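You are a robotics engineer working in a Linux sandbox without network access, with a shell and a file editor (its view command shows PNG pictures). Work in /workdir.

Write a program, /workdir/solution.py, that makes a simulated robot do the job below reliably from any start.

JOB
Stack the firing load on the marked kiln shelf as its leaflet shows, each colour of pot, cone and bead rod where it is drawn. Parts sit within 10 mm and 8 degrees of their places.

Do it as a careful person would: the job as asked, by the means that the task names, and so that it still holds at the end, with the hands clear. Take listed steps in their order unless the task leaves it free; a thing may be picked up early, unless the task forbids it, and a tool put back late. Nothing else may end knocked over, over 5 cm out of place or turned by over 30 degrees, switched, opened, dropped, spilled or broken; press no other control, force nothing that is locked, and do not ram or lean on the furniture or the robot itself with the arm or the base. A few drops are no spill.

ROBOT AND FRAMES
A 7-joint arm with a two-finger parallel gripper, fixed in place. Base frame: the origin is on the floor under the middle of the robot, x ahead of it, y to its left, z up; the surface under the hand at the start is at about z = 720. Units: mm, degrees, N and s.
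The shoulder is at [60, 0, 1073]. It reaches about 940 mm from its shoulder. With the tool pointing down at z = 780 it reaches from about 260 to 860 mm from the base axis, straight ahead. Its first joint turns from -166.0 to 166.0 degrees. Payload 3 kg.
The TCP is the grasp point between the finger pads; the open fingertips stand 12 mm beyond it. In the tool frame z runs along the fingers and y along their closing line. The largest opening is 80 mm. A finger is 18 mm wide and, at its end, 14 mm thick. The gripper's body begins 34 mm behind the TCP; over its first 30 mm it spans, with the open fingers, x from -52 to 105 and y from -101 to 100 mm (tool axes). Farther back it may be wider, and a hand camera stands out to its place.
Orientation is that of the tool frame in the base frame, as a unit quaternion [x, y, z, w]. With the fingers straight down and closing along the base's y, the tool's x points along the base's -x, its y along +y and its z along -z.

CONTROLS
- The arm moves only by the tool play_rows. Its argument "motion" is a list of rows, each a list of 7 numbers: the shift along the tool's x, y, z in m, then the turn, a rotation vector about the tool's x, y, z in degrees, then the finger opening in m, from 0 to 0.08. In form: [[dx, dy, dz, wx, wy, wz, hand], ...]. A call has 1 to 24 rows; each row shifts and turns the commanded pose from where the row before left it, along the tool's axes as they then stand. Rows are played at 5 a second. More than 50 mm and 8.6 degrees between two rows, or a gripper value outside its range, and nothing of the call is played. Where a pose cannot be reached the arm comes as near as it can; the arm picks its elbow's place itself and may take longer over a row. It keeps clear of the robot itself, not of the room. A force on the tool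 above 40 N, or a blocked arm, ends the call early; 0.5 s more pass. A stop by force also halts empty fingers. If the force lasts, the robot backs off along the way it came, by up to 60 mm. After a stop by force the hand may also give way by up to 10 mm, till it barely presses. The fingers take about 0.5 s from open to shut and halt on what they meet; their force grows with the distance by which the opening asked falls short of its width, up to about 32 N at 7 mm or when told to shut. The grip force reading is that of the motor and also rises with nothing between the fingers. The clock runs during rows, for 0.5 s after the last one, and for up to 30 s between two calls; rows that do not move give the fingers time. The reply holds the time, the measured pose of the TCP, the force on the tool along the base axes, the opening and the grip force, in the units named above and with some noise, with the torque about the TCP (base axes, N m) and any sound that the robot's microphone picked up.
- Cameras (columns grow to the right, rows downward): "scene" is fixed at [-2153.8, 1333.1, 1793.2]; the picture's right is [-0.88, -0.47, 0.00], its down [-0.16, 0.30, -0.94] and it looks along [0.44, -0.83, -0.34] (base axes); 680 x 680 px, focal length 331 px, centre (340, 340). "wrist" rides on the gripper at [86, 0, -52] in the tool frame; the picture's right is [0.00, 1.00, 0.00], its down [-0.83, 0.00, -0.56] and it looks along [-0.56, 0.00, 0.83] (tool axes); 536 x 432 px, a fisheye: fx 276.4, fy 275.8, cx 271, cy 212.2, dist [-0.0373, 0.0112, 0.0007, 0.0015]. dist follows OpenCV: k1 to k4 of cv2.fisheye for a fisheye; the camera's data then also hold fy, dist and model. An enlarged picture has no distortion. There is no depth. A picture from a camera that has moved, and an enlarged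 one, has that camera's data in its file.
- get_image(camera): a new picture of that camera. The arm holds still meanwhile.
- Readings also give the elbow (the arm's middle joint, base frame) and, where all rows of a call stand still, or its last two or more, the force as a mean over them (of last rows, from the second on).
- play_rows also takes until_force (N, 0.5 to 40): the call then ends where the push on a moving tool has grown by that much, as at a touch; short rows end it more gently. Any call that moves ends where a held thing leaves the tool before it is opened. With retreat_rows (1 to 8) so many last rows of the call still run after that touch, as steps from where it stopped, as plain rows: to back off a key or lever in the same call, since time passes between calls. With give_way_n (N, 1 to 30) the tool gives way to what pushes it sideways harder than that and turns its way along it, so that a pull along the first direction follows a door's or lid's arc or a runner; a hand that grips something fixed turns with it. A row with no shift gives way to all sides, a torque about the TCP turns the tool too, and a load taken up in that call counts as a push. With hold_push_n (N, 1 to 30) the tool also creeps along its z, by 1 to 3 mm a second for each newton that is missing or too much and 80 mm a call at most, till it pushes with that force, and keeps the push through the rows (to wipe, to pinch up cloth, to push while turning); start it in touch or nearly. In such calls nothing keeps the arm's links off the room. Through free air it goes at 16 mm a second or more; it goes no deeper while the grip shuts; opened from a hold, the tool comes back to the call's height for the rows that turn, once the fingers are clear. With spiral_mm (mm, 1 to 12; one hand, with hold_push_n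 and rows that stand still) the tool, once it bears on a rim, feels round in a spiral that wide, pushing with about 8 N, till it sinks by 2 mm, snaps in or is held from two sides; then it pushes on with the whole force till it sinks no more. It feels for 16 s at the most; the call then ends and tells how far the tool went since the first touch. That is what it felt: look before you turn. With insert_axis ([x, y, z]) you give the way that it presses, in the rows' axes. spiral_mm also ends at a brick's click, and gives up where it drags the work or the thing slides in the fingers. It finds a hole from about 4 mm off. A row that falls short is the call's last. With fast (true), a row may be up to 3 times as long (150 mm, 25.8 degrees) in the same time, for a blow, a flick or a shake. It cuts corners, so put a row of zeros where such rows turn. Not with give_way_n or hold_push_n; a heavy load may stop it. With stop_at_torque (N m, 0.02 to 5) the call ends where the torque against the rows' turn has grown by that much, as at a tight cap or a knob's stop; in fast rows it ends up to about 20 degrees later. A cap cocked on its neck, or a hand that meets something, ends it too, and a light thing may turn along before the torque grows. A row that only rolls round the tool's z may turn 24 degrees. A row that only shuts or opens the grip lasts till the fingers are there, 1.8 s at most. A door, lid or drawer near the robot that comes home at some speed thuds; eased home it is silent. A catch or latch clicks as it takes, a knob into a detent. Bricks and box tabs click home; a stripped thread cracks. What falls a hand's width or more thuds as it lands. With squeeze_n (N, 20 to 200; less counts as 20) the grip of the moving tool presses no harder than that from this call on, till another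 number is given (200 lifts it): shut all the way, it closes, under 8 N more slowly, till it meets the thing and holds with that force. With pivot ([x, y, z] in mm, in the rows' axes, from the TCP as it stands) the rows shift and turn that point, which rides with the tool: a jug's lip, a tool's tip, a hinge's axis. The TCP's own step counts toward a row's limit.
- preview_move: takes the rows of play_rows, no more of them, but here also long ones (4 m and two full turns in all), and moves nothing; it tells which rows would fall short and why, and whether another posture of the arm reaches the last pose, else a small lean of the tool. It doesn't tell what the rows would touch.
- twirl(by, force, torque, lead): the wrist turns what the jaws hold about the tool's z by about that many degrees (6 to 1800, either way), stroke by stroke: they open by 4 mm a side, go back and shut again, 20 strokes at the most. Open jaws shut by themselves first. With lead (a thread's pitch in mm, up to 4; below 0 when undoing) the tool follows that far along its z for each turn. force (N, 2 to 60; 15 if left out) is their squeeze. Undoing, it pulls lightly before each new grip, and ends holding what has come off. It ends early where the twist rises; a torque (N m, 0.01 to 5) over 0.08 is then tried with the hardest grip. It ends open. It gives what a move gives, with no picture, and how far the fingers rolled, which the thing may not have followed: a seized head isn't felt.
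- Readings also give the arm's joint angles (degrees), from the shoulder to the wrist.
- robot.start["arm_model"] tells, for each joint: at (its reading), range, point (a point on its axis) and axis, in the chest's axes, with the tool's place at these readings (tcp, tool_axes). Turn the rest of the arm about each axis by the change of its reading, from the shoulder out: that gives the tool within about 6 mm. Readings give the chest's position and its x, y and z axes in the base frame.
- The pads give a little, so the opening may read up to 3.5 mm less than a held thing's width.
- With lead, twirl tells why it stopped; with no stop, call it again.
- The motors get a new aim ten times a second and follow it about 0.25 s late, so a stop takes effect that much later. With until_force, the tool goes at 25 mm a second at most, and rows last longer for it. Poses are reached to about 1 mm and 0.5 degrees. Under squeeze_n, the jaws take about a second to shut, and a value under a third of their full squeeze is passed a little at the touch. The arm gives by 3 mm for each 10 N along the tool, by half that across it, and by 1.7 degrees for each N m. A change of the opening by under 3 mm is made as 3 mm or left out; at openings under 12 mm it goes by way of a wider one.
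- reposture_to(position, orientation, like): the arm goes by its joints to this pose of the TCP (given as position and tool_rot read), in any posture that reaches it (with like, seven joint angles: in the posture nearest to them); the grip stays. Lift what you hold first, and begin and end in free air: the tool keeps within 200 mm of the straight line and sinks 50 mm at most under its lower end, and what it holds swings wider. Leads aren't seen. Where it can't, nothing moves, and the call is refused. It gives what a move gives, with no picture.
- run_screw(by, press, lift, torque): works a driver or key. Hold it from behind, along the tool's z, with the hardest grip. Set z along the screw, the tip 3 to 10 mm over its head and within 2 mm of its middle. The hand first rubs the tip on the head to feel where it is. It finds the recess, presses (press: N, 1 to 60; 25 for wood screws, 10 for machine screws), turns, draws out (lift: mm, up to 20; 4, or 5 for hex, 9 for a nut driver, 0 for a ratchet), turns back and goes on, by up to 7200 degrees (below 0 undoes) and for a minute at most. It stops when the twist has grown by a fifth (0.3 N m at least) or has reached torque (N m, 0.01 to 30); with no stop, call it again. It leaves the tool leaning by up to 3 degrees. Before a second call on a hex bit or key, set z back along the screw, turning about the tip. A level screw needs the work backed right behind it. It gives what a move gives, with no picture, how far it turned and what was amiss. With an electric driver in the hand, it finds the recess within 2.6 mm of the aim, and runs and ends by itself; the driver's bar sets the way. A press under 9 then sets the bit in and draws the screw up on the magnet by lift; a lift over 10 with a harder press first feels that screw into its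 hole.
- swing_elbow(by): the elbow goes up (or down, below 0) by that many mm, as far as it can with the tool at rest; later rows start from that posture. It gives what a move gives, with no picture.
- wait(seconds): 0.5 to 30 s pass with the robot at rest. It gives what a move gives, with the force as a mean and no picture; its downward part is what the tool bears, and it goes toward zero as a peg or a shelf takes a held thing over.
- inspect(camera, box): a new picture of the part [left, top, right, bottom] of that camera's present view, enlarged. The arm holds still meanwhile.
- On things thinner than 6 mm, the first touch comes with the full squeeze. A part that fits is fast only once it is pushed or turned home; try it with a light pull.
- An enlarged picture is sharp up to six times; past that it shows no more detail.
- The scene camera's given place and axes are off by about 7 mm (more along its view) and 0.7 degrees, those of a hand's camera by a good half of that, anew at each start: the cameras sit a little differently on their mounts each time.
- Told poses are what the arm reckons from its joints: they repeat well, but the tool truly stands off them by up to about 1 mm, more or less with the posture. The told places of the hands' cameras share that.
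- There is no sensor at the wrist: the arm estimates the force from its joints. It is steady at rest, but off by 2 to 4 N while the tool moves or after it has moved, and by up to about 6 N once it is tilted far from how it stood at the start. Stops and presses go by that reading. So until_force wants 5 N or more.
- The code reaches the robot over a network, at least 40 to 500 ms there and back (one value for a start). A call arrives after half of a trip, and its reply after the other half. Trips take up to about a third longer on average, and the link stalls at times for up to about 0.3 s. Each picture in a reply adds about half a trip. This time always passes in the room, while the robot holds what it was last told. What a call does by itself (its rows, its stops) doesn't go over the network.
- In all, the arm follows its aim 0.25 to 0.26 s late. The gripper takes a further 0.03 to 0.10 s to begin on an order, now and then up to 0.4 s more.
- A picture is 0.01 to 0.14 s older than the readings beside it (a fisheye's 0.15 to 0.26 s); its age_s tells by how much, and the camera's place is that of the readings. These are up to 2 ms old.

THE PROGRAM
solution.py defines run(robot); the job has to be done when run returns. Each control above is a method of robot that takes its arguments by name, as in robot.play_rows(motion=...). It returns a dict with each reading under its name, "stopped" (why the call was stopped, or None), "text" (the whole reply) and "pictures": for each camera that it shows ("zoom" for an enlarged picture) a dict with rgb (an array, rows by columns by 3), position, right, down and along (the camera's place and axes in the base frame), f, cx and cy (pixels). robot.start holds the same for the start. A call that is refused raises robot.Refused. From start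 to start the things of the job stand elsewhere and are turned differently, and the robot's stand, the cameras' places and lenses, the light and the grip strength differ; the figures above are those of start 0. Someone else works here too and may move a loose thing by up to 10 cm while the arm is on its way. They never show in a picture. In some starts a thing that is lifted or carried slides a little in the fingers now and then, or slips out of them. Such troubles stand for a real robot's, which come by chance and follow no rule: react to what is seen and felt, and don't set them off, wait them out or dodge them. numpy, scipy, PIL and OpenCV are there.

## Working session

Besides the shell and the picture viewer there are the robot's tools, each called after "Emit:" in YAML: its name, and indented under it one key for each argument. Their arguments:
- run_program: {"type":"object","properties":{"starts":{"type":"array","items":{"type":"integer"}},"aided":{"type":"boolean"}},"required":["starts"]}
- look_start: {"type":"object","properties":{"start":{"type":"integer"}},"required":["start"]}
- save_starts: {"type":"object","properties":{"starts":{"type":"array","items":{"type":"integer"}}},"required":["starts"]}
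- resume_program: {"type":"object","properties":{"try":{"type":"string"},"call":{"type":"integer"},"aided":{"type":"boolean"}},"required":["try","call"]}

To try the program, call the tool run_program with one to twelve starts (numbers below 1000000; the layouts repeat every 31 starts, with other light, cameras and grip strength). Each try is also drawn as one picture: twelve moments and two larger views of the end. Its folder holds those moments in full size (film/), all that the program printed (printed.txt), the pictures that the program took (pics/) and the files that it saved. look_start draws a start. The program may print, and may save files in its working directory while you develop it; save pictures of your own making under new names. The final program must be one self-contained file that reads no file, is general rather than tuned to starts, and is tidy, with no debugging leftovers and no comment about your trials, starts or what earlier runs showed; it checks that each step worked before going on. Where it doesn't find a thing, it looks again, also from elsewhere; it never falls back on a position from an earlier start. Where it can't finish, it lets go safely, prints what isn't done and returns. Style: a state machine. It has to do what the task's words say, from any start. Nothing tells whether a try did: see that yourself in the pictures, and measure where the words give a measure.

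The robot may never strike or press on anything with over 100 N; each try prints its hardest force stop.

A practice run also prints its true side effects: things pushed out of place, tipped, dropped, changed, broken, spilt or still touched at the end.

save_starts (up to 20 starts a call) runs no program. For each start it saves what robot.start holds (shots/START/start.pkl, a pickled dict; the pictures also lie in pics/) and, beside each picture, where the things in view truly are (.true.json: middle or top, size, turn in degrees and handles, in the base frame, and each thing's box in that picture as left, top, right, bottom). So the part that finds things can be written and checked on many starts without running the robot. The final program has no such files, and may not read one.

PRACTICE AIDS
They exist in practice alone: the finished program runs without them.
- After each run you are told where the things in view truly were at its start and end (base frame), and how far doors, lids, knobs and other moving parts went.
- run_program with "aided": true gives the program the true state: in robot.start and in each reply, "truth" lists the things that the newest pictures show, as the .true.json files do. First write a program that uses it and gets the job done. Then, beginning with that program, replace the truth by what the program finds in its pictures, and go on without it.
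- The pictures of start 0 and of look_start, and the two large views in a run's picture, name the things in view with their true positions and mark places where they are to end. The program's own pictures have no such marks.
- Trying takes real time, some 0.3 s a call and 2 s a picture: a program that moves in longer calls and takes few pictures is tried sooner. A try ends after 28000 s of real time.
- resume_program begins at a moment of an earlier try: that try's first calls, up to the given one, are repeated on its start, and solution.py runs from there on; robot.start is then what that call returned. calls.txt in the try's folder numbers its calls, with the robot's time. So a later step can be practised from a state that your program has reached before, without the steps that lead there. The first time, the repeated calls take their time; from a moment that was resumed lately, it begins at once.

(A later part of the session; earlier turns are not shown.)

Emit:
run_program:
  starts: [88,119,150,156,157,158,160,162,165,168,169,170]
  aided: true

```text
start 88: the program ran to its end; ended at 1197 s after 673 calls; force stops 0; side effects: none; picture: runs/024_start88/film.png
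truly, at the start (base frame, mm): kiln stilt middle [477.0, 158.0, 737.0], turned -81.0 degrees; little pink pot middle [913.0, 181.0, 744.0], turned 82.0 degrees; kiln stilt middle [771.0, 127.0, 737.0], turned -95.0 degrees; little blue pot middle [864.0, 74.0, 749.0], turned 65.0 degrees; kiln stilt middle [782.0, 48.0, 737.0], turned 144.0 degrees; little green pot middle [688.0, 227.0, 749.0], turned 146.0 degrees; tall kiln post middle [157.0, 533.0, 755.0], turned -88.0 degrees; tall kiln post middle [257.0, 537.0, 765.0], turned -86.0 degrees; tall kiln post middle [299.0, 368.0, 765.0], turned 105.0 degrees; plain kiln shelf middle [414.0, 506.0, 774.0], turned -45.0 degrees; cone holder middle [408.0, 233.0, 738.0], turned 40.0 degrees; red witness cone middle [373.0, 352.0, 759.0], turned -45.0 degrees; yellow witness cone middle [377.0, 299.0, 759.0], turned -45.0 degrees; grey witness cone middle [331.0, 309.0, 759.0], turned -45.0 degrees; bead rack middle [588.0, 116.0, 751.0], turned -132.0 degrees; orange bead rod middle [728.0, 14.0, 750.0], turned -45.0 degrees
truly, at the end (base frame, mm): little pink pot middle [555.0, 287.0, 773.0], turned 49.0 degrees; kiln stilt middle [556.0, 287.0, 746.0], turned 135.0 degrees; little green pot middle [644.0, 297.0, 773.0], turned 159.0 degrees; tall kiln post middle [487.0, 315.0, 774.0], turned -135.0 degrees; tall kiln post middle [585.0, 218.0, 774.0], turned 135.0 degrees; plain kiln shelf middle [586.0, 313.0, 813.0], turned -45.0 degrees; cone holder middle [548.0, 279.0, 826.0], turned 135.0 degrees; red witness cone middle [524.0, 301.0, 851.0], turned -45.0 degrees; yellow witness cone middle [546.0, 278.0, 851.0], turned -45.0 degrees; grey witness cone middle [569.0, 255.0, 851.0], turned -45.0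 degrees; bead rack middle [611.0, 340.0, 839.0], turned -45.0 degrees; orange bead rod middle [600.0, 329.0, 854.0], turned -45.0 degrees; purple bead rod middle [623.0, 351.0, 854.0], turned 135.0 degrees; marked kiln shelf middle [583.0, 315.0, 734.0], turned -45.0 degrees; kiln board middle [552.0, 283.0, 745.0], turned -45.0 degrees; firing load leaflet middle [729.0, 536.0, 853.0], turned -43.0 degrees
[273] pick: the arm stopped: stopped in row 3: the held thing left the tool; the commanded pose is now the measured one
[415] carry: the arm stopped: stopped in row 3: the held thing left the tool; the commanded pose is now the measured one
[673] The load is stacked as the leaflet shows.
[673] calls 673 pics 134 real 1133 clock 1197.0

start 119: the program ran to its end; ended at 970 s after 616 calls; force stops 0; side effects: none; picture: runs/024_start119/film.png
truly, at the start (base frame, mm): kiln stilt middle [477.0, 158.0, 737.0], turned -81.0 degrees; little pink pot middle [913.0, 181.0, 744.0], turned 82.0 degrees; kiln stilt middle [771.0, 127.0, 737.0], turned -95.0 degrees; little blue pot middle [864.0, 74.0, 749.0], turned 65.0 degrees; kiln stilt middle [782.0, 48.0, 737.0], turned 144.0 degrees; little green pot middle [688.0, 227.0, 749.0], turned 146.0 degrees; tall kiln post middle [157.0, 533.0, 755.0], turned -88.0 degrees; tall kiln post middle [257.0, 537.0, 765.0], turned -86.0 degrees; tall kiln post middle [299.0, 368.0, 765.0], turned 105.0 degrees; plain kiln shelf middle [414.0, 506.0, 774.0], turned -45.0 degrees; cone holder middle [408.0, 233.0, 738.0], turned 40.0 degrees; red witness cone middle [373.0, 352.0, 759.0], turned -45.0 degrees; yellow witness cone middle [377.0, 299.0, 759.0], turned -45.0 degrees; grey witness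 cone middle [331.0, 310.0, 759.0], turned -45.0 degrees; bead rack middle [588.0, 116.0, 751.0], turned -132.0 degrees; orange bead rod middle [728.0, 14.0, 750.0], turned -45.0 degrees
truly, at the end (base frame, mm): little pink pot middle [554.0, 286.0, 773.0], turned 49.0 degrees; little green pot middle [643.0, 299.0, 773.0], turned 156.0 degrees; tall kiln post middle [487.0, 315.0, 774.0], turned -135.0 degrees; tall kiln post middle [585.0, 219.0, 774.0], turned -135.0 degrees; plain kiln shelf middle [582.0, 315.0, 813.0], turned -46.0 degrees; cone holder middle [548.0, 278.0, 826.0], turned -45.0 degrees; red witness cone middle [524.0, 299.0, 851.0], turned -45.0 degrees; yellow witness cone middle [546.0, 277.0, 851.0], turned -46.0 degrees; grey witness cone middle [568.0, 254.0, 851.0], turned -45.0 degrees; bead rack middle [607.0, 339.0, 839.0], turned -45.0 degrees; orange bead rod middle [595.0, 328.0, 854.0], turned -45.0 degrees; purple bead rod middle [618.0, 350.0, 854.0], turned 135.0 degrees; marked kiln shelf middle [583.0, 315.0, 734.0], turned -45.0 degrees; kiln board middle [551.0, 283.0, 745.0], turned -45.0 degrees; firing load leaflet middle [729.0, 536.0, 853.0], turned -43.0 degrees
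[616] The load is stacked as the leaflet shows.
[616] calls 616 pics 121 real 971 clock 969.9

start 150: the program ran to its end; ended at 1046 s after 677 calls; force stops 0; side effects: none; picture: runs/024_start150/film.png
truly, at the start (base frame, mm): kiln stilt middle [477.0, 158.0, 737.0], turned -81.0 degrees; little pink pot middle [913.0, 181.0, 744.0], turned 82.0 degrees; kiln stilt middle [771.0, 127.0, 737.0], turned -95.0 degrees; little blue pot middle [864.0, 74.0, 749.0], turned 65.0 degrees; kiln stilt middle [782.0, 48.0, 737.0], turned 144.0 degrees; little green pot middle [688.0, 227.0, 749.0], turned 146.0 degrees; tall kiln post middle [157.0, 533.0, 755.0], turned -88.0 degrees; tall kiln post middle [257.0, 537.0, 765.0], turned -86.0 degrees; tall kiln post middle [299.0, 368.0, 765.0], turned 105.0 degrees; plain kiln shelf middle [414.0, 506.0, 774.0], turned -45.0 degrees; cone holder middle [408.0, 233.0, 738.0], turned 40.0 degrees; red witness cone middle [373.0, 352.0, 759.0], turned -45.0 degrees; yellow witness cone middle [377.0, 299.0, 759.0], turned -45.0 degrees; grey witness cone middle [331.0, 310.0, 759.0], turned -45.0 degrees; bead rack middle [588.0, 116.0, 751.0], turned -132.0 degrees; orange bead rod middle [728.0, 14.0, 750.0], turned -45.0 degrees
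truly, at the end (base frame, mm): little pink pot middle [555.0, 286.0, 773.0], turned 58.0 degrees; little green pot middle [642.0, 299.0, 773.0], turned 159.0 degrees; tall kiln post middle [485.0, 315.0, 774.0], turned -135.0 degrees; tall kiln post middle [582.0, 218.0, 774.0], turned -135.0 degrees; plain kiln shelf middle [586.0, 313.0, 813.0], turned -45.0 degrees; cone holder middle [548.0, 278.0, 826.0], turned -45.0 degrees; red witness cone middle [525.0, 299.0, 851.0], turned -45.0 degrees; yellow witness cone middle [547.0, 276.0, 851.0], turned -44.0 degrees; grey witness cone middle [569.0, 254.0, 851.0], turned -45.0 degrees; bead rack middle [607.0, 338.0, 839.0], turned 135.0 degrees; orange bead rod middle [595.0, 328.0, 854.0], turned 135.0 degrees; purple bead rod middle [617.0, 351.0, 854.0], turned 135.0 degrees; marked kiln shelf middle [583.0, 315.0, 734.0], turned -45.0 degrees; kiln board middle [551.0, 283.0, 745.0], turned -45.0 degrees; firing load leaflet middle [729.0, 536.0, 853.0], turned -43.0 degrees
[381] carry: the arm stopped: the held thing left the tool; the commanded pose is now the measured one
[677] The load is stacked as the leaflet shows.
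[677] calls 677 pics 135 real 1084 clock 1045.8

start 156: the program ran to its end; ended at 903 s after 625 calls; force stops 0; side effects: none; picture: runs/024_start156/film.png
truly, at the start (base frame, mm): kiln stilt middle [565.0, 218.0, 737.0], turned -32.0 degrees; little pink pot middle [704.0, 223.0, 749.0], turned -45.0 degrees; kiln stilt middle [642.0, 202.0, 737.0], turned 46.0 degrees; little blue pot middle [785.0, 78.0, 747.0], turned 148.0 degrees; kiln stilt middle [747.0, 165.0, 737.0], turned -164.0 degrees; little green pot middle [643.0, 283.0, 749.0], turned -45.0 degrees; tall kiln post middle [62.0, 498.0, 765.0], turned -158.0 degrees; tall kiln post middle [148.0, 523.0, 765.0], turned -49.0 degrees; tall kiln post middle [213.0, 439.0, 765.0], turned -86.0 degrees; plain kiln shelf middle [308.0, 541.0, 774.0], turned -45.0 degrees; cone holder middle [334.0, 257.0, 738.0], turned -93.0 degrees; red witness cone middle [267.0, 387.0, 759.0], turned -45.0 degrees; yellow witness cone middle [271.0, 334.0, 759.0], turned -45.0 degrees; grey witness cone middle [225.0, 345.0, 759.0], turned -45.0 degrees; bead rack middle [455.0, 154.0, 751.0], turned -76.0 degrees; orange bead rod middle [622.0, 49.0, 750.0], turned -45.0 degrees
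truly, at the end (base frame, mm): plain kiln shelf middle [477.0, 350.0, 813.0], turned -45.0 degrees; cone holder middle [440.0, 316.0, 826.0], turned -45.0 degrees; red witness cone middle [417.0, 337.0, 851.0], turned -45.0 degrees; yellow witness cone middle [439.0, 315.0, 851.0], turned -46.0 degrees; grey witness cone middle [462.0, 292.0, 851.0], turned -46.0 degrees; bead rack middle [500.0, 375.0, 839.0], turned -45.0 degrees; orange bead rod middle [488.0, 364.0, 854.0], turned -45.0 degrees; purple bead rod middle [511.0, 387.0, 854.0], turned -45.0 degrees; marked kiln shelf middle [477.0, 350.0, 734.0], turned -45.0 degrees; kiln board middle [445.0, 318.0, 745.0], turned -45.0 degrees; firing load leaflet middle [626.0, 549.0, 853.0], turned -43.0 degrees
[625] The load is stacked as the leaflet shows.
[625] calls 625 pics 122 real 930 clock 902.5

start 157: the program ran to its end; ended at 1043 s after 678 calls; force stops 0; side effects: none; picture: runs/024_start157/film.png
truly, at the start (base frame, mm): kiln stilt middle [638.0, 94.0, 737.0], turned 146.0 degrees; little pink pot middle [739.0, 117.0, 749.0], turned -45.0 degrees; kiln stilt middle [679.0, 33.0, 737.0], turned -170.0 degrees; little blue pot middle [830.0, 11.0, 749.0], turned -135.0 degrees; kiln stilt middle [733.0, -39.0, 737.0], turned -155.0 degrees; little green pot middle [667.0, 154.0, 749.0], turned 40.0 degrees; tall kiln post middle [176.0, 436.0, 765.0], turned 117.0 degrees; tall kiln post middle [43.0, 430.0, 732.0], turned 41.0 degrees; tall kiln post middle [216.0, 287.0, 765.0], turned -140.0 degrees; plain kiln shelf middle [343.0, 435.0, 774.0], turned -45.0 degrees; cone holder middle [446.0, 18.0, 738.0], turned 137.0 degrees; red witness cone middle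 [302.0, 281.0, 759.0], turned -45.0 degrees; yellow witness cone middle [306.0, 228.0, 759.0], turned -45.0 degrees; grey witness cone middle [260.0, 239.0, 759.0], turned -45.0 degrees; bead rack middle [556.0, 52.0, 751.0], turned -66.0 degrees; orange bead rod middle [658.0, -56.0, 750.0], turned -45.0 degrees
truly, at the end (base frame, mm): kiln stilt middle [496.0, 302.0, 746.0], turned 138.0 degrees; little blue pot middle [496.0, 305.0, 773.0], turned -99.0 degrees; tall kiln post middle [415.0, 244.0, 774.0], turned -45.0 degrees; tall kiln post middle [561.0, 292.0, 774.0], turned 135.0 degrees; plain kiln shelf middle [514.0, 242.0, 813.0], turned -44.0 degrees; cone holder middle [477.0, 209.0, 826.0], turned 135.0 degrees; red witness cone middle [453.0, 229.0, 851.0], turned -45.0 degrees; yellow witness cone middle [475.0, 207.0, 851.0], turned -46.0 degrees; grey witness cone middle [497.0, 185.0, 851.0], turned -46.0 degrees; bead rack middle [536.0, 268.0, 839.0], turned -45.0 degrees; orange bead rod middle [525.0, 257.0, 854.0], turned 135.0 degrees; purple bead rod middle [547.0, 279.0, 854.0], turned 135.0 degrees; marked kiln shelf middle [513.0, 244.0, 734.0], turned -45.0 degrees; kiln board middle [481.0, 212.0, 745.0], turned -45.0 degrees; firing load leaflet middle [670.0, 464.0, 853.0], turned -44.0 degrees
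[215] carry: the arm stopped: stopped in row 3: the held thing left the tool; the commanded pose is now the measured one
[678] The load is stacked as the leaflet shows.
[678] calls 678 pics 134 real 1046 clock 1043.3

start 158: the program ran to its end; ended at 1086 s after 653 calls; force stops 0; side effects: none; picture: runs/024_start158/film.png
truly, at the start (base frame, mm): kiln stilt middle [525.0, -60.0, 737.0], turned -129.0 degrees; little pink pot middle [812.0, 107.0, 749.0], turned 26.0 degrees; kiln stilt middle [714.0, 21.0, 737.0], turned -45.0 degrees; little blue pot middle [834.0, 21.0, 749.0], turned -45.0 degrees; kiln stilt middle [785.0, -85.0, 737.0], turned 147.0 degrees; little green pot middle [663.0, 103.0, 749.0], turned -169.0 degrees; tall kiln post middle [187.0, 439.0, 755.0], turned 20.0 degrees; tall kiln post middle [227.0, 522.0, 732.0], turned -131.0 degrees; tall kiln post middle [380.0, 141.0, 765.0], turned -92.0 degrees; plain kiln shelf middle [378.0, 400.0, 774.0], turned -45.0 degrees; cone holder middle [420.0, 81.0, 738.0], turned -133.0 degrees; red witness cone middle [338.0, 246.0, 759.0], turned -45.0 degrees; yellow witness cone middle [341.0, 193.0, 759.0], turned -45.0 degrees; grey witness cone middle [295.0, 203.0, 759.0], turned -45.0 degrees; bead rack middle [569.0, 7.0, 751.0], turned 131.0 degrees; orange bead rod middle [693.0, -92.0, 750.0], turned -45.0 degrees
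truly, at the end (base frame, mm): tall kiln post middle [451.0, 210.0, 774.0], turned 135.0 degrees; plain kiln shelf middle [549.0, 208.0, 813.0], turned -45.0 degrees; cone holder middle [511.0, 175.0, 826.0], turned -45.0 degrees; red witness cone middle [488.0, 196.0, 851.0], turned -45.0 degrees; yellow witness cone middle [509.0, 174.0, 851.0], turned -45.0 degrees; grey witness cone middle [532.0, 151.0, 851.0], turned -45.0 degrees; bead rack middle [572.0, 233.0, 839.0], turned 135.0 degrees; orange bead rod middle [559.0, 224.0, 854.0], turned 135.0 degrees; purple bead rod middle [582.0, 246.0, 854.0], turned 135.0 degrees; marked kiln shelf middle [548.0, 209.0, 734.0], turned -45.0 degrees; kiln board middle [516.0, 177.0, 745.0], turned -45.0 degrees; firing load leaflet middle [689.0, 449.0, 853.0], turned -52.0 degrees
[653] The load is stacked as the leaflet shows.
[653] calls 653 pics 125 real 1052 clock 1085.6

start 160: the program ran to its end; ended at 1042 s after 601 calls; force stops 0; side effects: none; picture: runs/024_start160/film.png
truly, at the start (base frame, mm): kiln stilt middle [570.0, -58.0, 733.0], turned -67.0 degrees; little pink pot middle [876.0, 175.0, 739.0], turned -107.0 degrees; kiln stilt middle [702.0, 142.0, 737.0], turned 138.0 degrees; little blue pot middle [765.0, 14.0, 749.0], turned 167.0 degrees; kiln stilt middle [847.0, 78.0, 736.0], turned 141.0 degrees; little green pot middle [641.0, 252.0, 749.0], turned 102.0 degrees; tall kiln post middle [168.0, 409.0, 765.0], turned -134.0 degrees; tall kiln post middle [134.0, 535.0, 755.0], turned 42.0 degrees; tall kiln post middle [174.0, 335.0, 755.0], turned -45.0 degrees; plain kiln shelf middle [343.0, 506.0, 774.0], turned -45.0 degrees; cone holder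 middle [321.0, 200.0, 736.0], turned -29.0 degrees; red witness cone middle [302.0, 352.0, 759.0], turned -45.0 degrees; yellow witness cone middle [306.0, 299.0, 759.0], turned -45.0 degrees; grey witness cone middle [260.0, 309.0, 759.0], turned -45.0 degrees; bead rack middle [552.0, 111.0, 751.0], turned 139.0 degrees; orange bead rod middle [658.0, 14.0, 750.0], turned -45.0 degrees
truly, at the end (base frame, mm): kiln stilt middle [497.0, 374.0, 746.0], turned 134.0 degrees; little blue pot middle [497.0, 374.0, 773.0], turned -149.0 degrees; tall kiln post middle [417.0, 315.0, 774.0], turned -45.0 degrees; plain kiln shelf middle [512.0, 316.0, 813.0], turned -44.0 degrees; cone holder middle [480.0, 279.0, 826.0], turned 135.0 degrees; red witness cone middle [455.0, 300.0, 851.0], turned -45.0 degrees; yellow witness cone middle [478.0, 278.0, 851.0], turned -45.0 degrees; grey witness cone middle [501.0, 256.0, 851.0], turned -45.0 degrees; bead rack middle [540.0, 341.0, 839.0], turned 135.0 degrees; orange bead rod middle [528.0, 330.0, 854.0], turned -45.0 degrees; purple bead rod middle [551.0, 352.0, 854.0], turned 135.0 degrees; marked kiln shelf middle [513.0, 315.0, 734.0], turned -45.0 degrees; kiln board middle [481.0, 283.0, 745.0], turned -45.0 degrees; firing load leaflet middle [668.0, 491.0, 853.0], turned -45.0 degrees
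[601] The load is stacked as the leaflet shows.
[601] calls 601 pics 118 real 1008 clock 1042.3

start 162: the program ran to its end; ended at 1052 s after 593 calls; force stops 0; side effects: none; picture: runs/024_start162/film.png
truly, at the start (base frame, mm): kiln stilt middle [589.0, -153.0, 733.0], turned 113.0 degrees; little pink pot middle [849.0, 96.0, 745.0], turned 75.0 degrees; kiln stilt middle [624.0, 89.0, 737.0], turned 90.0 degrees; little blue pot middle [805.0, -119.0, 745.0], turned 35.0 degrees; little green pot middle [714.0, 142.0, 749.0], turned -45.0 degrees; tall kiln post middle [126.0, 420.0, 755.0], turned -44.0 degrees; tall kiln post middle [236.0, 455.0, 765.0], turned 39.0 degrees; tall kiln post middle [150.0, 325.0, 765.0], turned -83.0 degrees; plain kiln shelf middle [378.0, 400.0, 774.0], turned -45.0 degrees; cone holder middle [373.0, 96.0, 738.0], turned 142.0 degrees; red witness cone middle [338.0, 246.0, 759.0], turned -45.0 degrees; yellow witness cone middle [341.0, 193.0, 759.0], turned -45.0 degrees; grey witness cone middle [295.0, 203.0, 759.0], turned -45.0 degrees; bead rack middle [519.0, -56.0, 751.0], turned 131.0 degrees; orange bead rod middle [693.0, -92.0, 750.0], turned -45.0 degrees; purple bead rod middle [658.0, -127.0, 750.0], turned -45.0 degrees
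truly, at the end (base frame, mm): tall kiln post middle [452.0, 209.0, 774.0], turned -135.0 degrees; plain kiln shelf middle [551.0, 208.0, 813.0], turned -45.0 degrees; cone holder middle [513.0, 173.0, 826.0], turned 135.0 degrees; red witness cone middle [489.0, 194.0, 851.0], turned -45.0 degrees; yellow witness cone middle [512.0, 172.0, 851.0], turned -45.0 degrees; grey witness cone middle [534.0, 149.0, 851.0], turned -46.0 degrees; bead rack middle [573.0, 232.0, 839.0], turned -45.0 degrees; orange bead rod middle [562.0, 220.0, 854.0], turned 135.0 degrees; purple bead rod middle [585.0, 243.0, 854.0], turned 135.0 degrees; marked kiln shelf middle [548.0, 209.0, 734.0], turned -45.0 degrees; kiln board middle [516.0, 177.0, 745.0], turned -45.0 degrees; firing load leaflet middle [709.0, 436.0, 853.0], turned -47.0 degrees
[593] The load is stacked as the leaflet shows.
[593] calls 593 pics 116 real 1020 clock 1051.8

start 165: the program ran to its end; ended at 936 s after 640 calls; force stops 0; side effects: none; picture: runs/024_start165/film.png
truly, at the start (base frame, mm): kiln stilt middle [606.0, 298.0, 737.0], turned 142.0 degrees; little pink pot middle [833.0, 229.0, 739.0], turned -100.0 degrees; kiln stilt middle [597.0, 150.0, 737.0], turned -110.0 degrees; little blue pot middle [808.0, 89.0, 744.0], turned -28.0 degrees; kiln stilt middle [720.0, 74.0, 737.0], turned 69.0 degrees; little green pot middle [654.0, 196.0, 749.0], turned -83.0 degrees; tall kiln post middle [90.0, 485.0, 765.0], turned 113.0 degrees; tall kiln post middle [133.0, 448.0, 765.0], turned 59.0 degrees; tall kiln post middle [295.0, 296.0, 765.0], turned 74.0 degrees; plain kiln shelf middle [307.0, 541.0, 774.0], turned -45.0 degrees; cone holder middle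 [352.0, 238.0, 738.0], turned 100.0 degrees; red witness cone middle [267.0, 387.0, 759.0], turned -45.0 degrees; yellow witness cone middle [270.0, 334.0, 759.0], turned -45.0 degrees; grey witness cone middle [225.0, 345.0, 759.0], turned -45.0 degrees; bead rack middle [448.0, 132.0, 751.0], turned -163.0 degrees; orange bead rod middle [622.0, 50.0, 750.0], turned -45.0 degrees
truly, at the end (base frame, mm): little blue pot middle [461.0, 409.0, 773.0], turned 89.0 degrees; tall kiln post middle [381.0, 350.0, 774.0], turned 135.0 degrees; tall kiln post middle [478.0, 254.0, 774.0], turned -44.0 degrees; plain kiln shelf middle [476.0, 351.0, 813.0], turned -44.0 degrees; cone holder middle [442.0, 315.0, 826.0], turned 135.0 degrees; red witness cone middle [418.0, 336.0, 851.0], turned -45.0 degrees; yellow witness cone middle [440.0, 314.0, 851.0], turned -46.0 degrees; grey witness cone middle [463.0, 292.0, 851.0], turned -45.0 degrees; bead rack middle [502.0, 374.0, 839.0], turned -45.0 degrees; orange bead rod middle [491.0, 362.0, 854.0], turned -45.0 degrees; purple bead rod middle [514.0, 385.0, 854.0], turned -45.0 degrees; marked kiln shelf middle [477.0, 350.0, 734.0], turned -45.0 degrees; kiln board middle [445.0, 318.0, 745.0], turned -45.0 degrees; firing load leaflet middle [654.0, 573.0, 853.0], turned -38.0 degrees
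[20] find_shelf: reposture_to was refused: it found no way there; nothing moved
[640] The load is stacked as the leaflet shows.
[640] calls 640 pics 126 real 974 clock 936.3

start 168: the program ran to its end; ended at 1083 s after 699 calls; force stops 0; side effects: none; picture: runs/024_start168/film.png
truly, at the start (base frame, mm): kiln stilt middle [619.0, 115.0, 737.0], turned -79.0 degrees; little pink pot middle [819.0, 153.0, 749.0], turned -90.0 degrees; kiln stilt middle [714.0, 92.0, 737.0], turned -45.0 degrees; little blue pot middle [836.0, -11.0, 747.0], turned 116.0 degrees; kiln stilt middle [752.0, 13.0, 737.0], turned 54.0 degrees; little green pot middle [728.0, 247.0, 749.0], turned -141.0 degrees; tall kiln post middle [153.0, 435.0, 765.0], turned 138.0 degrees; tall kiln post middle [196.0, 567.0, 732.0], turned -135.0 degrees; tall kiln post middle [416.0, 341.0, 765.0], turned 47.0 degrees; plain kiln shelf middle [378.0, 470.0, 774.0], turned -45.0 degrees; cone holder middle [412.0, 134.0, 738.0], turned -51.0 degrees; red witness cone middle [338.0, 317.0, 759.0], turned -45.0 degrees; yellow witness cone middle [341.0, 264.0, 759.0], turned -45.0 degrees; grey witness cone middle [295.0, 274.0, 759.0], turned -45.0 degrees; bead rack middle [569.0, 67.0, 751.0], turned -45.0 degrees; orange bead rod middle [693.0, -21.0, 750.0], turned -45.0 degrees
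truly, at the end (base frame, mm): kiln stilt middle [531.0, 338.0, 746.0], turned -135.0 degrees; little blue pot middle [532.0, 339.0, 773.0], turned -173.0 degrees; tall kiln post middle [451.0, 279.0, 774.0], turned -135.0 degrees; plain kiln shelf middle [550.0, 277.0, 813.0], turned -44.0 degrees; cone holder middle [512.0, 243.0, 826.0], turned -45.0 degrees; red witness cone middle [488.0, 264.0, 851.0], turned -45.0 degrees; yellow witness cone middle [510.0, 242.0, 851.0], turned -45.0 degrees; grey witness cone middle [533.0, 220.0, 851.0], turned -44.0 degrees; bead rack middle [572.0, 304.0, 839.0], turned -45.0 degrees; orange bead rod middle [561.0, 293.0, 854.0], turned 135.0 degrees; purple bead rod middle [583.0, 316.0, 854.0], turned 135.0 degrees; marked kiln shelf middle [548.0, 279.0, 734.0], turned -45.0 degrees; kiln board middle [516.0, 248.0, 745.0], turned -45.0 degrees; firing load leaflet middle [705.0, 501.0, 853.0], turned -38.0 degrees
[179] pick: the arm stopped: stopped in row 3: the held thing left the tool; the commanded pose is now the measured one
[699] The load is stacked as the leaflet shows.
[699] calls 699 pics 139 real 1101 clock 1082.9

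start 169: the program ran to its end; ended at 993 s after 634 calls; force stops 0; side effects: none; picture: runs/024_start169/film.png
truly, at the start (base frame, mm): kiln stilt middle [531.0, 213.0, 737.0], turned -103.0 degrees; little pink pot middle [783.0, 200.0, 739.0], turned -21.0 degrees; kiln stilt middle [607.0, 148.0, 737.0], turned 50.0 degrees; little blue pot middle [776.0, 53.0, 744.0], turned 85.0 degrees; kiln stilt middle [668.0, 67.0, 737.0], turned -45.0 degrees; little green pot middle [612.0, 283.0, 749.0], turned -67.0 degrees; tall kiln post middle [76.0, 563.0, 755.0], turned -170.0 degrees; tall kiln post middle [177.0, 591.0, 765.0], turned -84.0 degrees; tall kiln post middle [142.0, 377.0, 765.0], turned 149.0 degrees; plain kiln shelf middle [272.0, 506.0, 774.0], turned -45.0 degrees; cone holder middle [380.0, 134.0, 738.0], turned -32.0 degrees; red witness cone middle [232.0, 352.0, 759.0], turned -45.0 degrees; yellow witness cone middle [235.0, 299.0, 759.0], turned -45.0 degrees; grey witness cone middle [189.0, 309.0, 759.0], turned -45.0 degrees; bead rack middle [443.0, 38.0, 751.0], turned 40.0 degrees; orange bead rod middle [587.0, 14.0, 750.0], turned -45.0 degrees
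truly, at the end (base frame, mm): little blue pot middle [425.0, 375.0, 773.0], turned 126.0 degrees; tall kiln post middle [345.0, 314.0, 774.0], turned -135.0 degrees; plain kiln shelf middle [440.0, 317.0, 813.0], turned -44.0 degrees; cone holder middle [407.0, 279.0, 826.0], turned 135.0 degrees; red witness cone middle [384.0, 301.0, 851.0], turned -45.0 degrees; yellow witness cone middle [407.0, 276.0, 851.0], turned -45.0 degrees; grey witness cone middle [427.0, 256.0, 851.0], turned -44.0 degrees; bead rack middle [467.0, 341.0, 839.0], turned 135.0 degrees; orange bead rod middle [457.0, 329.0, 854.0], turned 135.0 degrees; purple bead rod middle [478.0, 352.0, 854.0], turned 135.0 degrees; marked kiln shelf middle [442.0, 315.0, 734.0], turned -45.0 degrees; kiln board middle [410.0, 283.0, 745.0], turned -45.0 degrees; firing load leaflet middle [618.0, 513.0, 853.0], turned -41.0 degrees
[409] carry: the arm stopped: the held thing left the tool; the commanded pose is now the measured one
[634] The load is stacked as the leaflet shows.
[634] calls 634 pics 125 real 989 clock 992.9

start 170: the program ran to its end; ended at 984 s after 610 calls; force stops 0; side effects: none; picture: runs/024_start170/film.png
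truly, at the start (base frame, mm): kiln stilt middle [624.0, 192.0, 737.0], turned 114.0 degrees; little pink pot middle [805.0, 176.0, 739.0], turned -100.0 degrees; kiln stilt middle [570.0, -130.0, 733.0], turned -38.0 degrees; little blue pot middle [739.0, 12.0, 749.0], turned 163.0 degrees; kiln stilt middle [675.0, 95.0, 737.0], turned 144.0 degrees; little green pot middle [445.0, -7.0, 745.0], turned -82.0 degrees; tall kiln post middle [179.0, 390.0, 765.0], turned -23.0 degrees; tall kiln post middle [164.0, 502.0, 765.0], turned 18.0 degrees; tall kiln post middle [363.0, 333.0, 765.0], turned 138.0 degrees; plain kiln shelf middle [308.0, 470.0, 774.0], turned -45.0 degrees; cone holder middle [392.0, 119.0, 738.0], turned 89.0 degrees; red witness cone middle [267.0, 317.0, 759.0], turned -45.0 degrees; yellow witness cone middle [271.0, 264.0, 759.0], turned -45.0 degrees; grey witness cone middle [225.0, 274.0, 759.0], turned -45.0 degrees; bead rack middle [540.0, 109.0, 751.0], turned -151.0 degrees; orange bead rod middle [622.0, -21.0, 750.0], turned -45.0 degrees
truly, at the end (base frame, mm): little blue pot middle [459.0, 340.0, 773.0], turned -157.0 degrees; tall kiln post middle [380.0, 280.0, 774.0], turned -45.0 degrees; plain kiln shelf middle [475.0, 280.0, 813.0], turned -44.0 degrees; cone holder middle [441.0, 245.0, 826.0], turned 135.0 degrees; red witness cone middle [417.0, 265.0, 851.0], turned -46.0 degrees; yellow witness cone middle [440.0, 243.0, 851.0], turned -45.0 degrees; grey witness cone middle [461.0, 221.0, 851.0], turned -45.0 degrees; bead rack middle [500.0, 304.0, 839.0], turned 135.0 degrees; orange bead rod middle [488.0, 294.0, 854.0], turned 135.0 degrees; purple bead rod middle [510.0, 316.0, 854.0], turned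 135.0 degrees; marked kiln shelf middle [477.0, 279.0, 734.0], turned -45.0 degrees; kiln board middle [445.0, 248.0, 745.0], turned -45.0 degrees; firing load leaflet middle [652.0, 477.0, 853.0], turned -50.0 degrees
[610] The load is stacked as the leaflet shows.
[610] calls 610 pics 119 real 966 clock 983.3
```

```bash
cd /workdir/runs; for s in 88 150 157 168 169; do echo == $s; grep -n -B7 -A9 "held thing left the tool;" 024_start$s/log.txt | grep -v "stop [0-9]" | cut -c1-170; done; echo; head -12 024_start165/log.txt | cut -c1-200; sed -n 1,24p 024_start165/calls.txt | cut -c1-200
```

```text
== 88
90-     #258 post 1s1v m0.91 [-0.  68.9  0.1] t0.1 y0.1 err [ 0.9 -0.3 -0. ] true 0 45.0
91-[258 443s] locate tan post (right)
92-     #264 post 5s2v m0.98 [-388.1  -73.8   -9.6] t0.1 y48.5 err [ 0.5  0.1 -0.8] true 0 -86.0
93-     #264 post 3s2v m0.98 [-388.1  -73.7   -9.6] t0.1 y48.5 err [ 0.5  0.1 -0.8] true 0 -86.0
94-     cost 0.2 tilts 0 0 roll 21 23 open 41 35 park False
95-[264 453s] pick 
96-     #267 post 1s1v m0.98 [-388.   -73.7   -9.2] t0.3 y48.6 err [ 0.6  0.2 -0.3] true 0 -86.0
98:pick: the arm stopped: stopped in row 3: the held thing left the tool; the commanded pose is now the measured one
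99-[273 469s] recover 
100-[277 476s] survey 
101-     found 17 shelf[-255,15,36]t0 rack[144,-138,12]t0 holder[-66,-182,-1]t0 post[-456,-148,17]t1 post[-390,-75,26]t1 cone[-175,-121,20]t1 cone[-135,-155,21]t1 cone[-1
102-[296 503s] locate tan post (right)
103-     #302 post 5s2v m0.96 [-389.9  -74.2   -9.3] t0.1 y48.4 err [ 0.9  1.  -0.4] true 0 -87.0
104-     #302 post 3s2v m0.96 [-389.9  -74.2   -9.3] t0.1 y48.4 err [ 0.9  1.  -0.4] true 0 -87.0
105-     cost 0.9 tilts 0 0 roll -68 23 open 41 35 park False
106-[302 525s] pick 
107-     #305 post 1s1v m0.92 [-389.9  -74.5   -9. ] t0.3 y48.4 err [ 0.6  0.9 -0.1] true 0 -87.0
--
141-[399 712s] locate tan rack (back)
142-     #405 rack 2s2v m0.80 [ 144.3 -137.6   -8.4] t0.2 y93.3 err [ 0.8 -0.5  0.5] true 0 -132.0
143-     #405 rack 1s2v m0.80 [ 144.3 -137.6   -8.4] t0.2 y93.3 err [ 0.8 -0.5  0.5] true 0 -132.0
144-     cost 0.6 tilts 0 0 roll 9 -58 open 72 66 park False
145-[405 724s] pick 
146-     #408 rack 1s1v m0.77 [ 144.1 -137.5   -8.4] t0.2 y93.3 err [ 0.7 -0.2  0.5] true 0 -132.0
147-     held 55.2
149:carry: the arm stopped: stopped in row 3: the held thing left the tool; the commanded pose is now the measured one
150-[415 742s] recover 
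151-[419 749s] survey 
152-     found 17 rack[142,-138,12]t0 holder[-66,-182,-1]t0 cone[-174,-121,22]t1 cone[-134,-155,21]t0 cone[-174,-180,20]t1 rod[316,-111,11]t1 rod[315,-161,11]t0
153-[438 776s] locate tan rack (back)
154-     #444 rack 2s2v m0.80 [ 142.5 -137.4   -8.5] t0.2 y93.5 err [ 0.7 -1.   0.4] true 0 -131.0
155-     #444 rack 1s2v m0.80 [ 142.5 -137.4   -8.5] t0.2 y93.5 err [ 0.7 -1.   0.4] true 0 -131.0
156-     cost 0.6 tilts 0 0 roll 9 -58 open 72 66 park False
157-[444 795s] pick 
158-     #447 rack 1s1v m0.78 [ 142.  -137.3   -8.3] t0.3 y93.5 err [ 0.4 -0.6  0.6] true 0 -131.0
== 150
131-[364 546s] locate tan rack (back)
132-     #370 rack 2s2v m0.76 [ 143.5 -137.8   -8.6] t0.3 y93.4 err [-1.2 -0.2 -0.1] true 0 -132.0
133-     #370 rack 1s2v m0.76 [ 143.5 -137.8   -8.5] t0.3 y93.4 err [-1.2 -0.2 -0.1] true 0 -132.0
134-     cost 0.6 tilts 0 0 roll 9 -58 open 72 66 park False
135-[370 557s] pick 
136-     #373 rack 1s1v m0.76 [ 143.7 -137.5   -8.5] t0.3 y93.3 err [-0.8 -0.2 -0. ] true 0 -132.0
137-     held 55.2
139:carry: the arm stopped: the held thing left the tool; the commanded pose is now the measured one
140-[381 574s] recover 
141-[385 580s] survey 
142-     found 17 holder[-66,-182,-1]t1 cone[-175,-121,20]t1 cone[-135,-155,22]t1 cone[-174,-180,23]t3 rod[315,-111,12]t1 rod[315,-161,12]t1 rack[148,-45,20]t90
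143-[404 604s] locate tan rack (back)
144-     #410 rack 1s2v m0.82 [132.9 -59.5  19.4] t89.8 y134.3 err [-1.5 -0.5 -0.1] true 90 -91.0
145-     #410 rack 1s2v m0.81 [132.9 -59.5  19.4] t89.8 y134.3 err [-1.5 -0.5 -0.1] true 90 -91.0
146-     cost 91.1 tilts 30 60 roll -122 70 open 23 17 park True
147-[410 642s] pick 
148-     #413 rack 1s1v m0.74 [133.1 -58.5  19.7] t90.2 y134.0 err [-0.6 -0.1  0. ] true 90 -91.0
== 157
66-[199 295s] locate pink pot (front)
67-     #205 pot 2s2v m0.85 [250.4  68.8  -8.2] t0.2 y4.9 err [-0.5 -1.  -0.2] true 0 -45.0
68-     #205 pot 1s2v m0.85 [250.4  68.8  -8.2] t0.2 y4.8 err [-0.5 -1.  -0.2] true 0 -45.0
69-     cost 0.0 tilts 0 0 roll 5 -3 open 63.5 57.5 park False
70-[205 304s] pick 
71-     #208 pot 1s1v m0.87 [250.4  68.3  -7.9] t0.3 y5.0 err [-0.9 -1.4  0.1] true 0 -45.0
72-     held 45.3
74:carry: the arm stopped: stopped in row 3: the held thing left the tool; the commanded pose is now the measured one
75-[215 319s] recover 
76-[219 325s] survey 
77-     found 17 shelf[-255,15,37]t0 rack[167,-107,13]t0 holder[113,-208,-1]t0 pot[249,68,12]t0 post[-465,-202,-6]t92 post[-374,-102,28]t1 post[-240,-180,27]t1 cone[-174,
78-[238 349s] locate pink pot (front)
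79-     #244 pot 2s2v m0.85 [248.2  67.8  -8. ] t0.3 y-6.9 err [-0.8 -1.2 -0. ] true 0 -46.0
80-     #244 pot 1s2v m0.85 [248.3  67.8  -8. ] t0.3 y-7.3 err [-0.8 -1.2 -0. ] true 0 -46.0
81-     cost 0.0 tilts 0 0 roll 2 -3 open 63.5 57.5 park False
82-[244 366s] pick 
83-     #247 pot 1s1v m0.88 [248.5  67.9  -7.9] t0.3 y-7.3 err [-0.5 -1.2  0.1] true 0 -46.0
== 168
53-     #163 pot 1s1v m0.74 [-53.4  29.4  15.4] t0.2 y61.5 err [-1.  -1.6  0.7] true 0 -173.0
54-[163 249s] locate green pot (right)
55-     #170 pot 5s2v m0.88 [149.6 103.9  -7.9] t0.1 y-5.4 err [-1.  -0.9  1.3] true 0 -141.0
56-     #170 pot 1s2v m0.89 [149.6 103.9  -7.9] t0.1 y-5.5 err [-1.  -0.9  1.3] true 0 -141.0
57-     cost 0.0 tilts 0 0 roll -4 -4 open 63.5 57.5 park False
58-[170 259s] pick 
59-     #173 pot 1s1v m0.89 [150.  103.5  -7.9] t0.1 y-5.2 err [-1.  -1.4  1.4] true 0 -141.0
61:pick: the arm stopped: stopped in row 3: the held thing left the tool; the commanded pose is now the measured one
62-[179 273s] recover 
63-[183 279s] survey 
64-     found 17 shelf[-255,15,36]t0 rack[166,-135,13]t0 holder[7,-199,0]t1 pot[150,104,10]t1 pot[281,101,12]t1 post[-390,-170,25]t0 post[-136,-51,27]t1 post[-454,-46,-8]
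65-[202 303s] locate green pot (right)
66-     #208 pot 5s2v m0.89 [149.3 103.7  -8. ] t0.1 y1.0 err [-0.3 -0.8  1.2] true 0 -143.0
67-     #208 pot 1s2v m0.89 [149.3 103.7  -8. ] t0.1 y1.0 err [-0.3 -0.8  1.3] true 0 -143.0
68-     cost 0.1 tilts 0 0 roll 19 -4 open 63.5 57.5 park False
69-[208 322s] pick 
70-     #211 pot 1s1v m0.89 [149.3 103.7  -7.9] t0.1 y1.4 err [-0.3 -0.7  1.4] true 0 -143.0
== 169
145-[392 606s] locate tan rack (back)
146-     #398 rack 5s2v m0.75 [ 195.9 -195.5   -8.4] t0.2 y84.9 err [0.1 0.  0. ] true 0 40.0
147-     #398 rack 1s2v m0.74 [ 195.9 -195.5   -8.4] t0.2 y84.9 err [0.1 0.  0.1] true 0 40.0
148-     cost 0.5 tilts 0 0 roll 11 -50 open 72 66 park False
149-[398 618s] pick 
150-     #401 rack 1s1v m0.72 [ 196.2 -195.2   -8.2] t0.2 y85.1 err [ 0.6 -0.1  0.2] true 0 40.0
151-     held 55.4
153:carry: the arm stopped: the held thing left the tool; the commanded pose is now the measured one
154-[409 637s] recover 
155-[413 643s] survey 
156-     found 17 holder[286,65,0]t1 cone[-175,-121,20]t1 cone[-135,-155,20]t1 cone[-176,-181,21]t2 rod[315,-111,12]t1 rod[315,-161,12]t0
157-[432 669s] locate clay holder (front)
158-     #438 holder 2s2v m0.96 [285.9  64.9  -8.5] t0.1 y90.3 err [ 0.8 -0.2 -0.1] true 0 45.0
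159-     #438 holder 1s2v m0.96 [285.9  64.9  -8.5] t0.1 y90.3 err [ 0.8 -0.2 -0.1] true 0 45.0
160-     cost 0.5 tilts 0 0 roll 14 -51 open 50 44 park False
161-[438 682s] pick 
162-     #441 holder 1s1v m0.94 [285.8  64.9  -8.5] t0.2 y90.3 err [ 0.8 -0.2 -0.1] true 0 45.0

[0 0s] find_shelf 
find_shelf: reposture_to was refused: it found no way there; nothing moved
[20 29s] recover 
[20 29s] find_shelf 
[24 35s] calibrate_camera 
[42 64s] read_leaflet 
[51 72s] survey 
     found 17 
[69 93s] locate PARK holder
     #75 holder 5s2v m0.95 [  -8.6 -168.3   -8.8] t0.1 y145.1 err [-0.2 -1.5 -1. ] true 0 100.0
     #75 holder 1s2v m0.95 [  -8.6 -168.3   -8.8] t0.1 y145.1 err [-0.2 -1.5 -1. ] true 0 100.0
     cost 24.5 tilts 0 0 roll -19 -16 open 50 44 park True
1 1.2 s play_rows
2 3.1 s reposture_to
3 4.2 s wait
4 4.3 s get_image
5 7.2 s reposture_to
6 8.4 s wait
7 8.5 s get_image
8 10.6 s reposture_to
9 11.7 s wait
10 11.8 s get_image
11 15.2 s reposture_to
12 16.2 s wait
13 16.4 s get_image
14 21.3 s reposture_to
15 22.4 s wait
16 22.6 s get_image
17 28.3 s reposture_to
18 29.4 s wait
19 29.5 s get_image
20 31.0 s play_rows
21 33.8 s reposture_to
22 34.9 s wait
23 35.0 s get_image
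24 37.5 s reposture_to
```

```bash
cd /workdir && cat src/50_arm.py
```

```text
# ---------------------------------------------------------------------------------- the arm

class Chain:
    """The arm's joints: where they put the tool, and which angles reach a pose."""

    def __init__(self, start):
        model, axes = start["arm_model"], np.array(start["chest axes"]).T
        chest = pose(start["chest position"], axes)
        self.at = np.array(model["at"])
        self.low, self.high = np.array(model["range"]).T + np.outer((1, -1), (7, 7, 7, 3, 7, 7, 7))
        self.points, self.axes = apply(chest, model["point"]), unit(np.array(model["axis"]) @ axes.T)
        tool_frame = Rotation.from_matrix(axes @ np.array(model["tool_axes"]).T).as_matrix()
        self.tool = pose(apply(chest, model["tcp"]), tool_frame)
        self.shoulder, elbow, wrist = self.points[[1, 3, 5]]
        self.stretch = np.linalg.norm(elbow - self.shoulder) + np.linalg.norm(wrist - elbow)
        x, y, z = apply(invert(self.tool), wrist)
        self.wrist_back, self.wrist_aside = -z, np.hypot(x, y)

    def forward(self, joints):
        """The tool's pose, and a point on each joint's axis with that axis."""
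        turns = Rotation.from_rotvec(self.axes * np.radians(joints - self.at)[:, None]).as_matrix()
        R, shift, points, axes = np.eye(3), np.zeros(3), np.zeros((7, 3)), np.zeros((7, 3))
        for i in range(7):
            points[i], axes[i] = R @ self.points[i] + shift, R @ self.axes[i]
            R = R @ turns[i]
            shift = points[i] - R @ self.points[i]
        return pose(shift, R) @ self.tool, points, axes

    def spare_reach(self, tools):
        """By how much the arm could stretch further at these poses."""
        along = tools[..., :3, 2]
        way = tools[..., :3, 3] - self.wrist_back * along - self.shoulder
        ahead = (way * along).sum(-1)
        return self.stretch - np.hypot(ahead, np.linalg.norm(np.cross(way, along), axis=-1) - self.wrist_aside)

    def eased(self, T):
        """The pose, moved away from the shoulder as far as the folded arm needs."""
        outward = unit((T[:3, 3] - self.shoulder) * (1, 1, 0))
        while self.stretch - self.spare_reach(T) < 235:
            T = shifted(T, 3 * outward)
        return T

    def roll(self, tools):
        """About how far the last joint stands from the middle of its range at these poses."""
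        way, side = tools[..., :2, 3] - self.shoulder[:2], tools[..., :2, 1]
        last = np.degrees(np.arctan2(way[..., 1], way[..., 0]) - np.arctan2(-side[..., 0], side[..., 1]))
        return (last - (self.low[6] + self.high[6]) / 2 + 180) % 360 - 180

    def solve(self, T, seed):
        """Angles near the seed that reach a pose, off the stops and with the elbow up and off the mast; or None."""
        joints = np.array(seed, float)
        middle, half = (self.low + self.high) / 2, (self.high - self.low) / 2
        for k in range(60):
            tool, points, axes = self.forward(joints)
            error = difference(tool, T) * np.r_[[1 / 300] * 3, [np.pi / 180] * 3]
            size = np.linalg.norm(error)
            if k > 16 and size < 1e-3:
                return joints if abs(joints[2]) < 58 and points[3, 0] > self.shoulder[0] - 165 else None
            jacobian = np.vstack([np.cross(axes, tool[:3, 3] - points).T / 300, axes.T])
            inverse = jacobian.T @ np.linalg.inv(jacobian @ jacobian.T + (1e-4 + 0.02 * min(size, 1)) * np.eye(6))
            wish = -0.45 * ((joints - middle) / half) ** 7
            wish[2] -= 0.15 * np.radians(joints[2])
            step = inverse @ error + (k < 16) * (wish - inverse @ (jacobian @ wish))
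            step *= min(1, 0.5 / (np.abs(step).max() + 1e-9))
            joints = np.clip(joints + np.degrees(step), self.low, self.high)
        return None

    def posture(self, T, twists=(0,)):
        """The natural angles for a pose, sought from these twists of the forearm; or None."""
        if self.spare_reach(T) < 12:
            return None
        last = np.clip(self.roll(T) + (self.low[6] + self.high[6]) / 2, self.low[6], self.high[6])
        found = (self.solve(T, [bearing(T[:3, 3] - self.shoulder), 10, 0, 120, twist, 50, last]) for twist in twists)
        return next((joints for joints in found if joints is not None), None)

    def forearm(self, joints):
        """The centres of balls, 62 mm in radius, that cover the wrist and the forearm."""
        _, points, axes = self.forward(joints)
        elbow, wrist = points[3], points[5]
        return np.array([wrist, wrist + 70 * axes[5], 0.75 * wrist + 0.25 * elbow + 50 * axes[5], (wrist + elbow) / 2])


class Arm:
    """The robot's controls, in terms of poses."""

    def __init__(self, robot):
        self.robot, self.reading = robot, dict(robot.start)
        self.chain, self.calibration = Chain(robot.start), Calibration()
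        self.width, self.balks = 80.0, []
        self.lens = self._view(robot.start["pictures"]["wrist"])
        self.camera_in_tool = invert(self.tool) @ self.lens.told

    @property
    def tool(self):
        return pose(self.reading["position"], Rotation.from_quat(self.reading["tool_rot"]).as_matrix())

    @property
    def joints(self):
        return np.array(self.reading["joint angles"], float)

    @property
    def opening(self):
        return float(np.clip(self.reading["opening"], 0, 80))

    def _call(self, control, **arguments):
        try:
            reply = getattr(self.robot, control)(**arguments)
        except self.robot.Refused as refusal:
            raise Refusal(f"{control} was refused: {refusal}") from None
        self.reading.update(reply)
        return reply.get("stopped")

    def _view(self, picture):
        return View(picture, self.tool, self.opening, self.calibration)

    def follow(self, path, **how):
        """Play a list of (pose, opening); returns why the arm stopped short, or None."""
        rows, last = [], self.tool
        for T, self.width in path:
            step = invert(last) @ T
            rows.append([float(x) for x in (*step[:3, 3] / 1000, *turn_vector(step), self.width / 1000)])
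            last = T
        for first in range(0, len(rows), 24):
            if stopped := self._call("play_rows", motion=rows[first:first + 24], **how):
                return stopped
        return None

    def move(self, T, step=30.0, **how):
        """Go straight to a pose, so many mm a row; returns why the arm stopped short, or None."""
        start, change = self.tool, difference(self.tool, T)
        count = int(max(np.linalg.norm(change[:3]) / step, np.linalg.norm(change[3:]) / min(6, step / 2))) + 1
        return self.follow([(between(start, T, (k + 1) / count), self.width) for k in range(count)], **how)

    def go(self, T, step=30.0, **how):
        """Go straight to a pose, and get there."""
        self._arrive(T, self.move(T, step, **how))

    def _arrive(self, T, stopped):
        """Check that the tool got to a pose; one that it did not get to is shunned from then on."""
        if stopped or distance(self.tool, T) > 8:
            self.balks.append(T)
            raise Trouble(f"the arm stopped: {stopped or 'it fell short of a pose'}")

    def swing(self, T, joints):
        """Go to a pose by the joints."""
        quaternion = Rotation.from_matrix(T[:3, :3]).as_quat().tolist()
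        stopped = self._call("reposture_to", position=T[:3, 3].tolist(), orientation=quaternion, like=joints.tolist())
        self._arrive(T, stopped)

    def set_fingers(self, width):
        if abs(width - self.width) > 0.1:
            self.follow([(self.tool, width)] * 3)

    def picture(self, point=None, radius=0.0):
        """A view of the hand camera at rest: the whole of it, or enlarged round a point."""
        self._call("wait", seconds=0.5)
        if point is None:
            self._call("get_image", camera="wrist")
            return self._view(self.reading["pictures"]["wrist"])
        camera = self.tool @ self.camera_in_tool @ self.calibration.mounting
        size = np.array(self.lens.rgb.shape[1::-1])
        half = np.clip(self.lens.focal[0] * np.arctan2(radius, np.linalg.norm(point - camera[:3, 3])), 46, 190)
        centre = np.clip(self.lens.project(point, camera), half, size - half)
        self._call("inspect", camera="wrist", box=[int(x) for x in (*(centre - half), *(centre + half))])
        return self._view(self.reading["pictures"]["zoom"])

    def viewpoint(self, target, heading, lean, away, aim):
        """The tool's pose at which the camera sees a target from so far away and so far off the vertical.

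        aim is the angle between the line of sight and the fingers."""
        R = tool_axes(heading, lean - aim)
        return pose(target - away * tool_axes(heading, lean)[:, 2] - R @ self.camera_in_tool[:3, 3], R)
```

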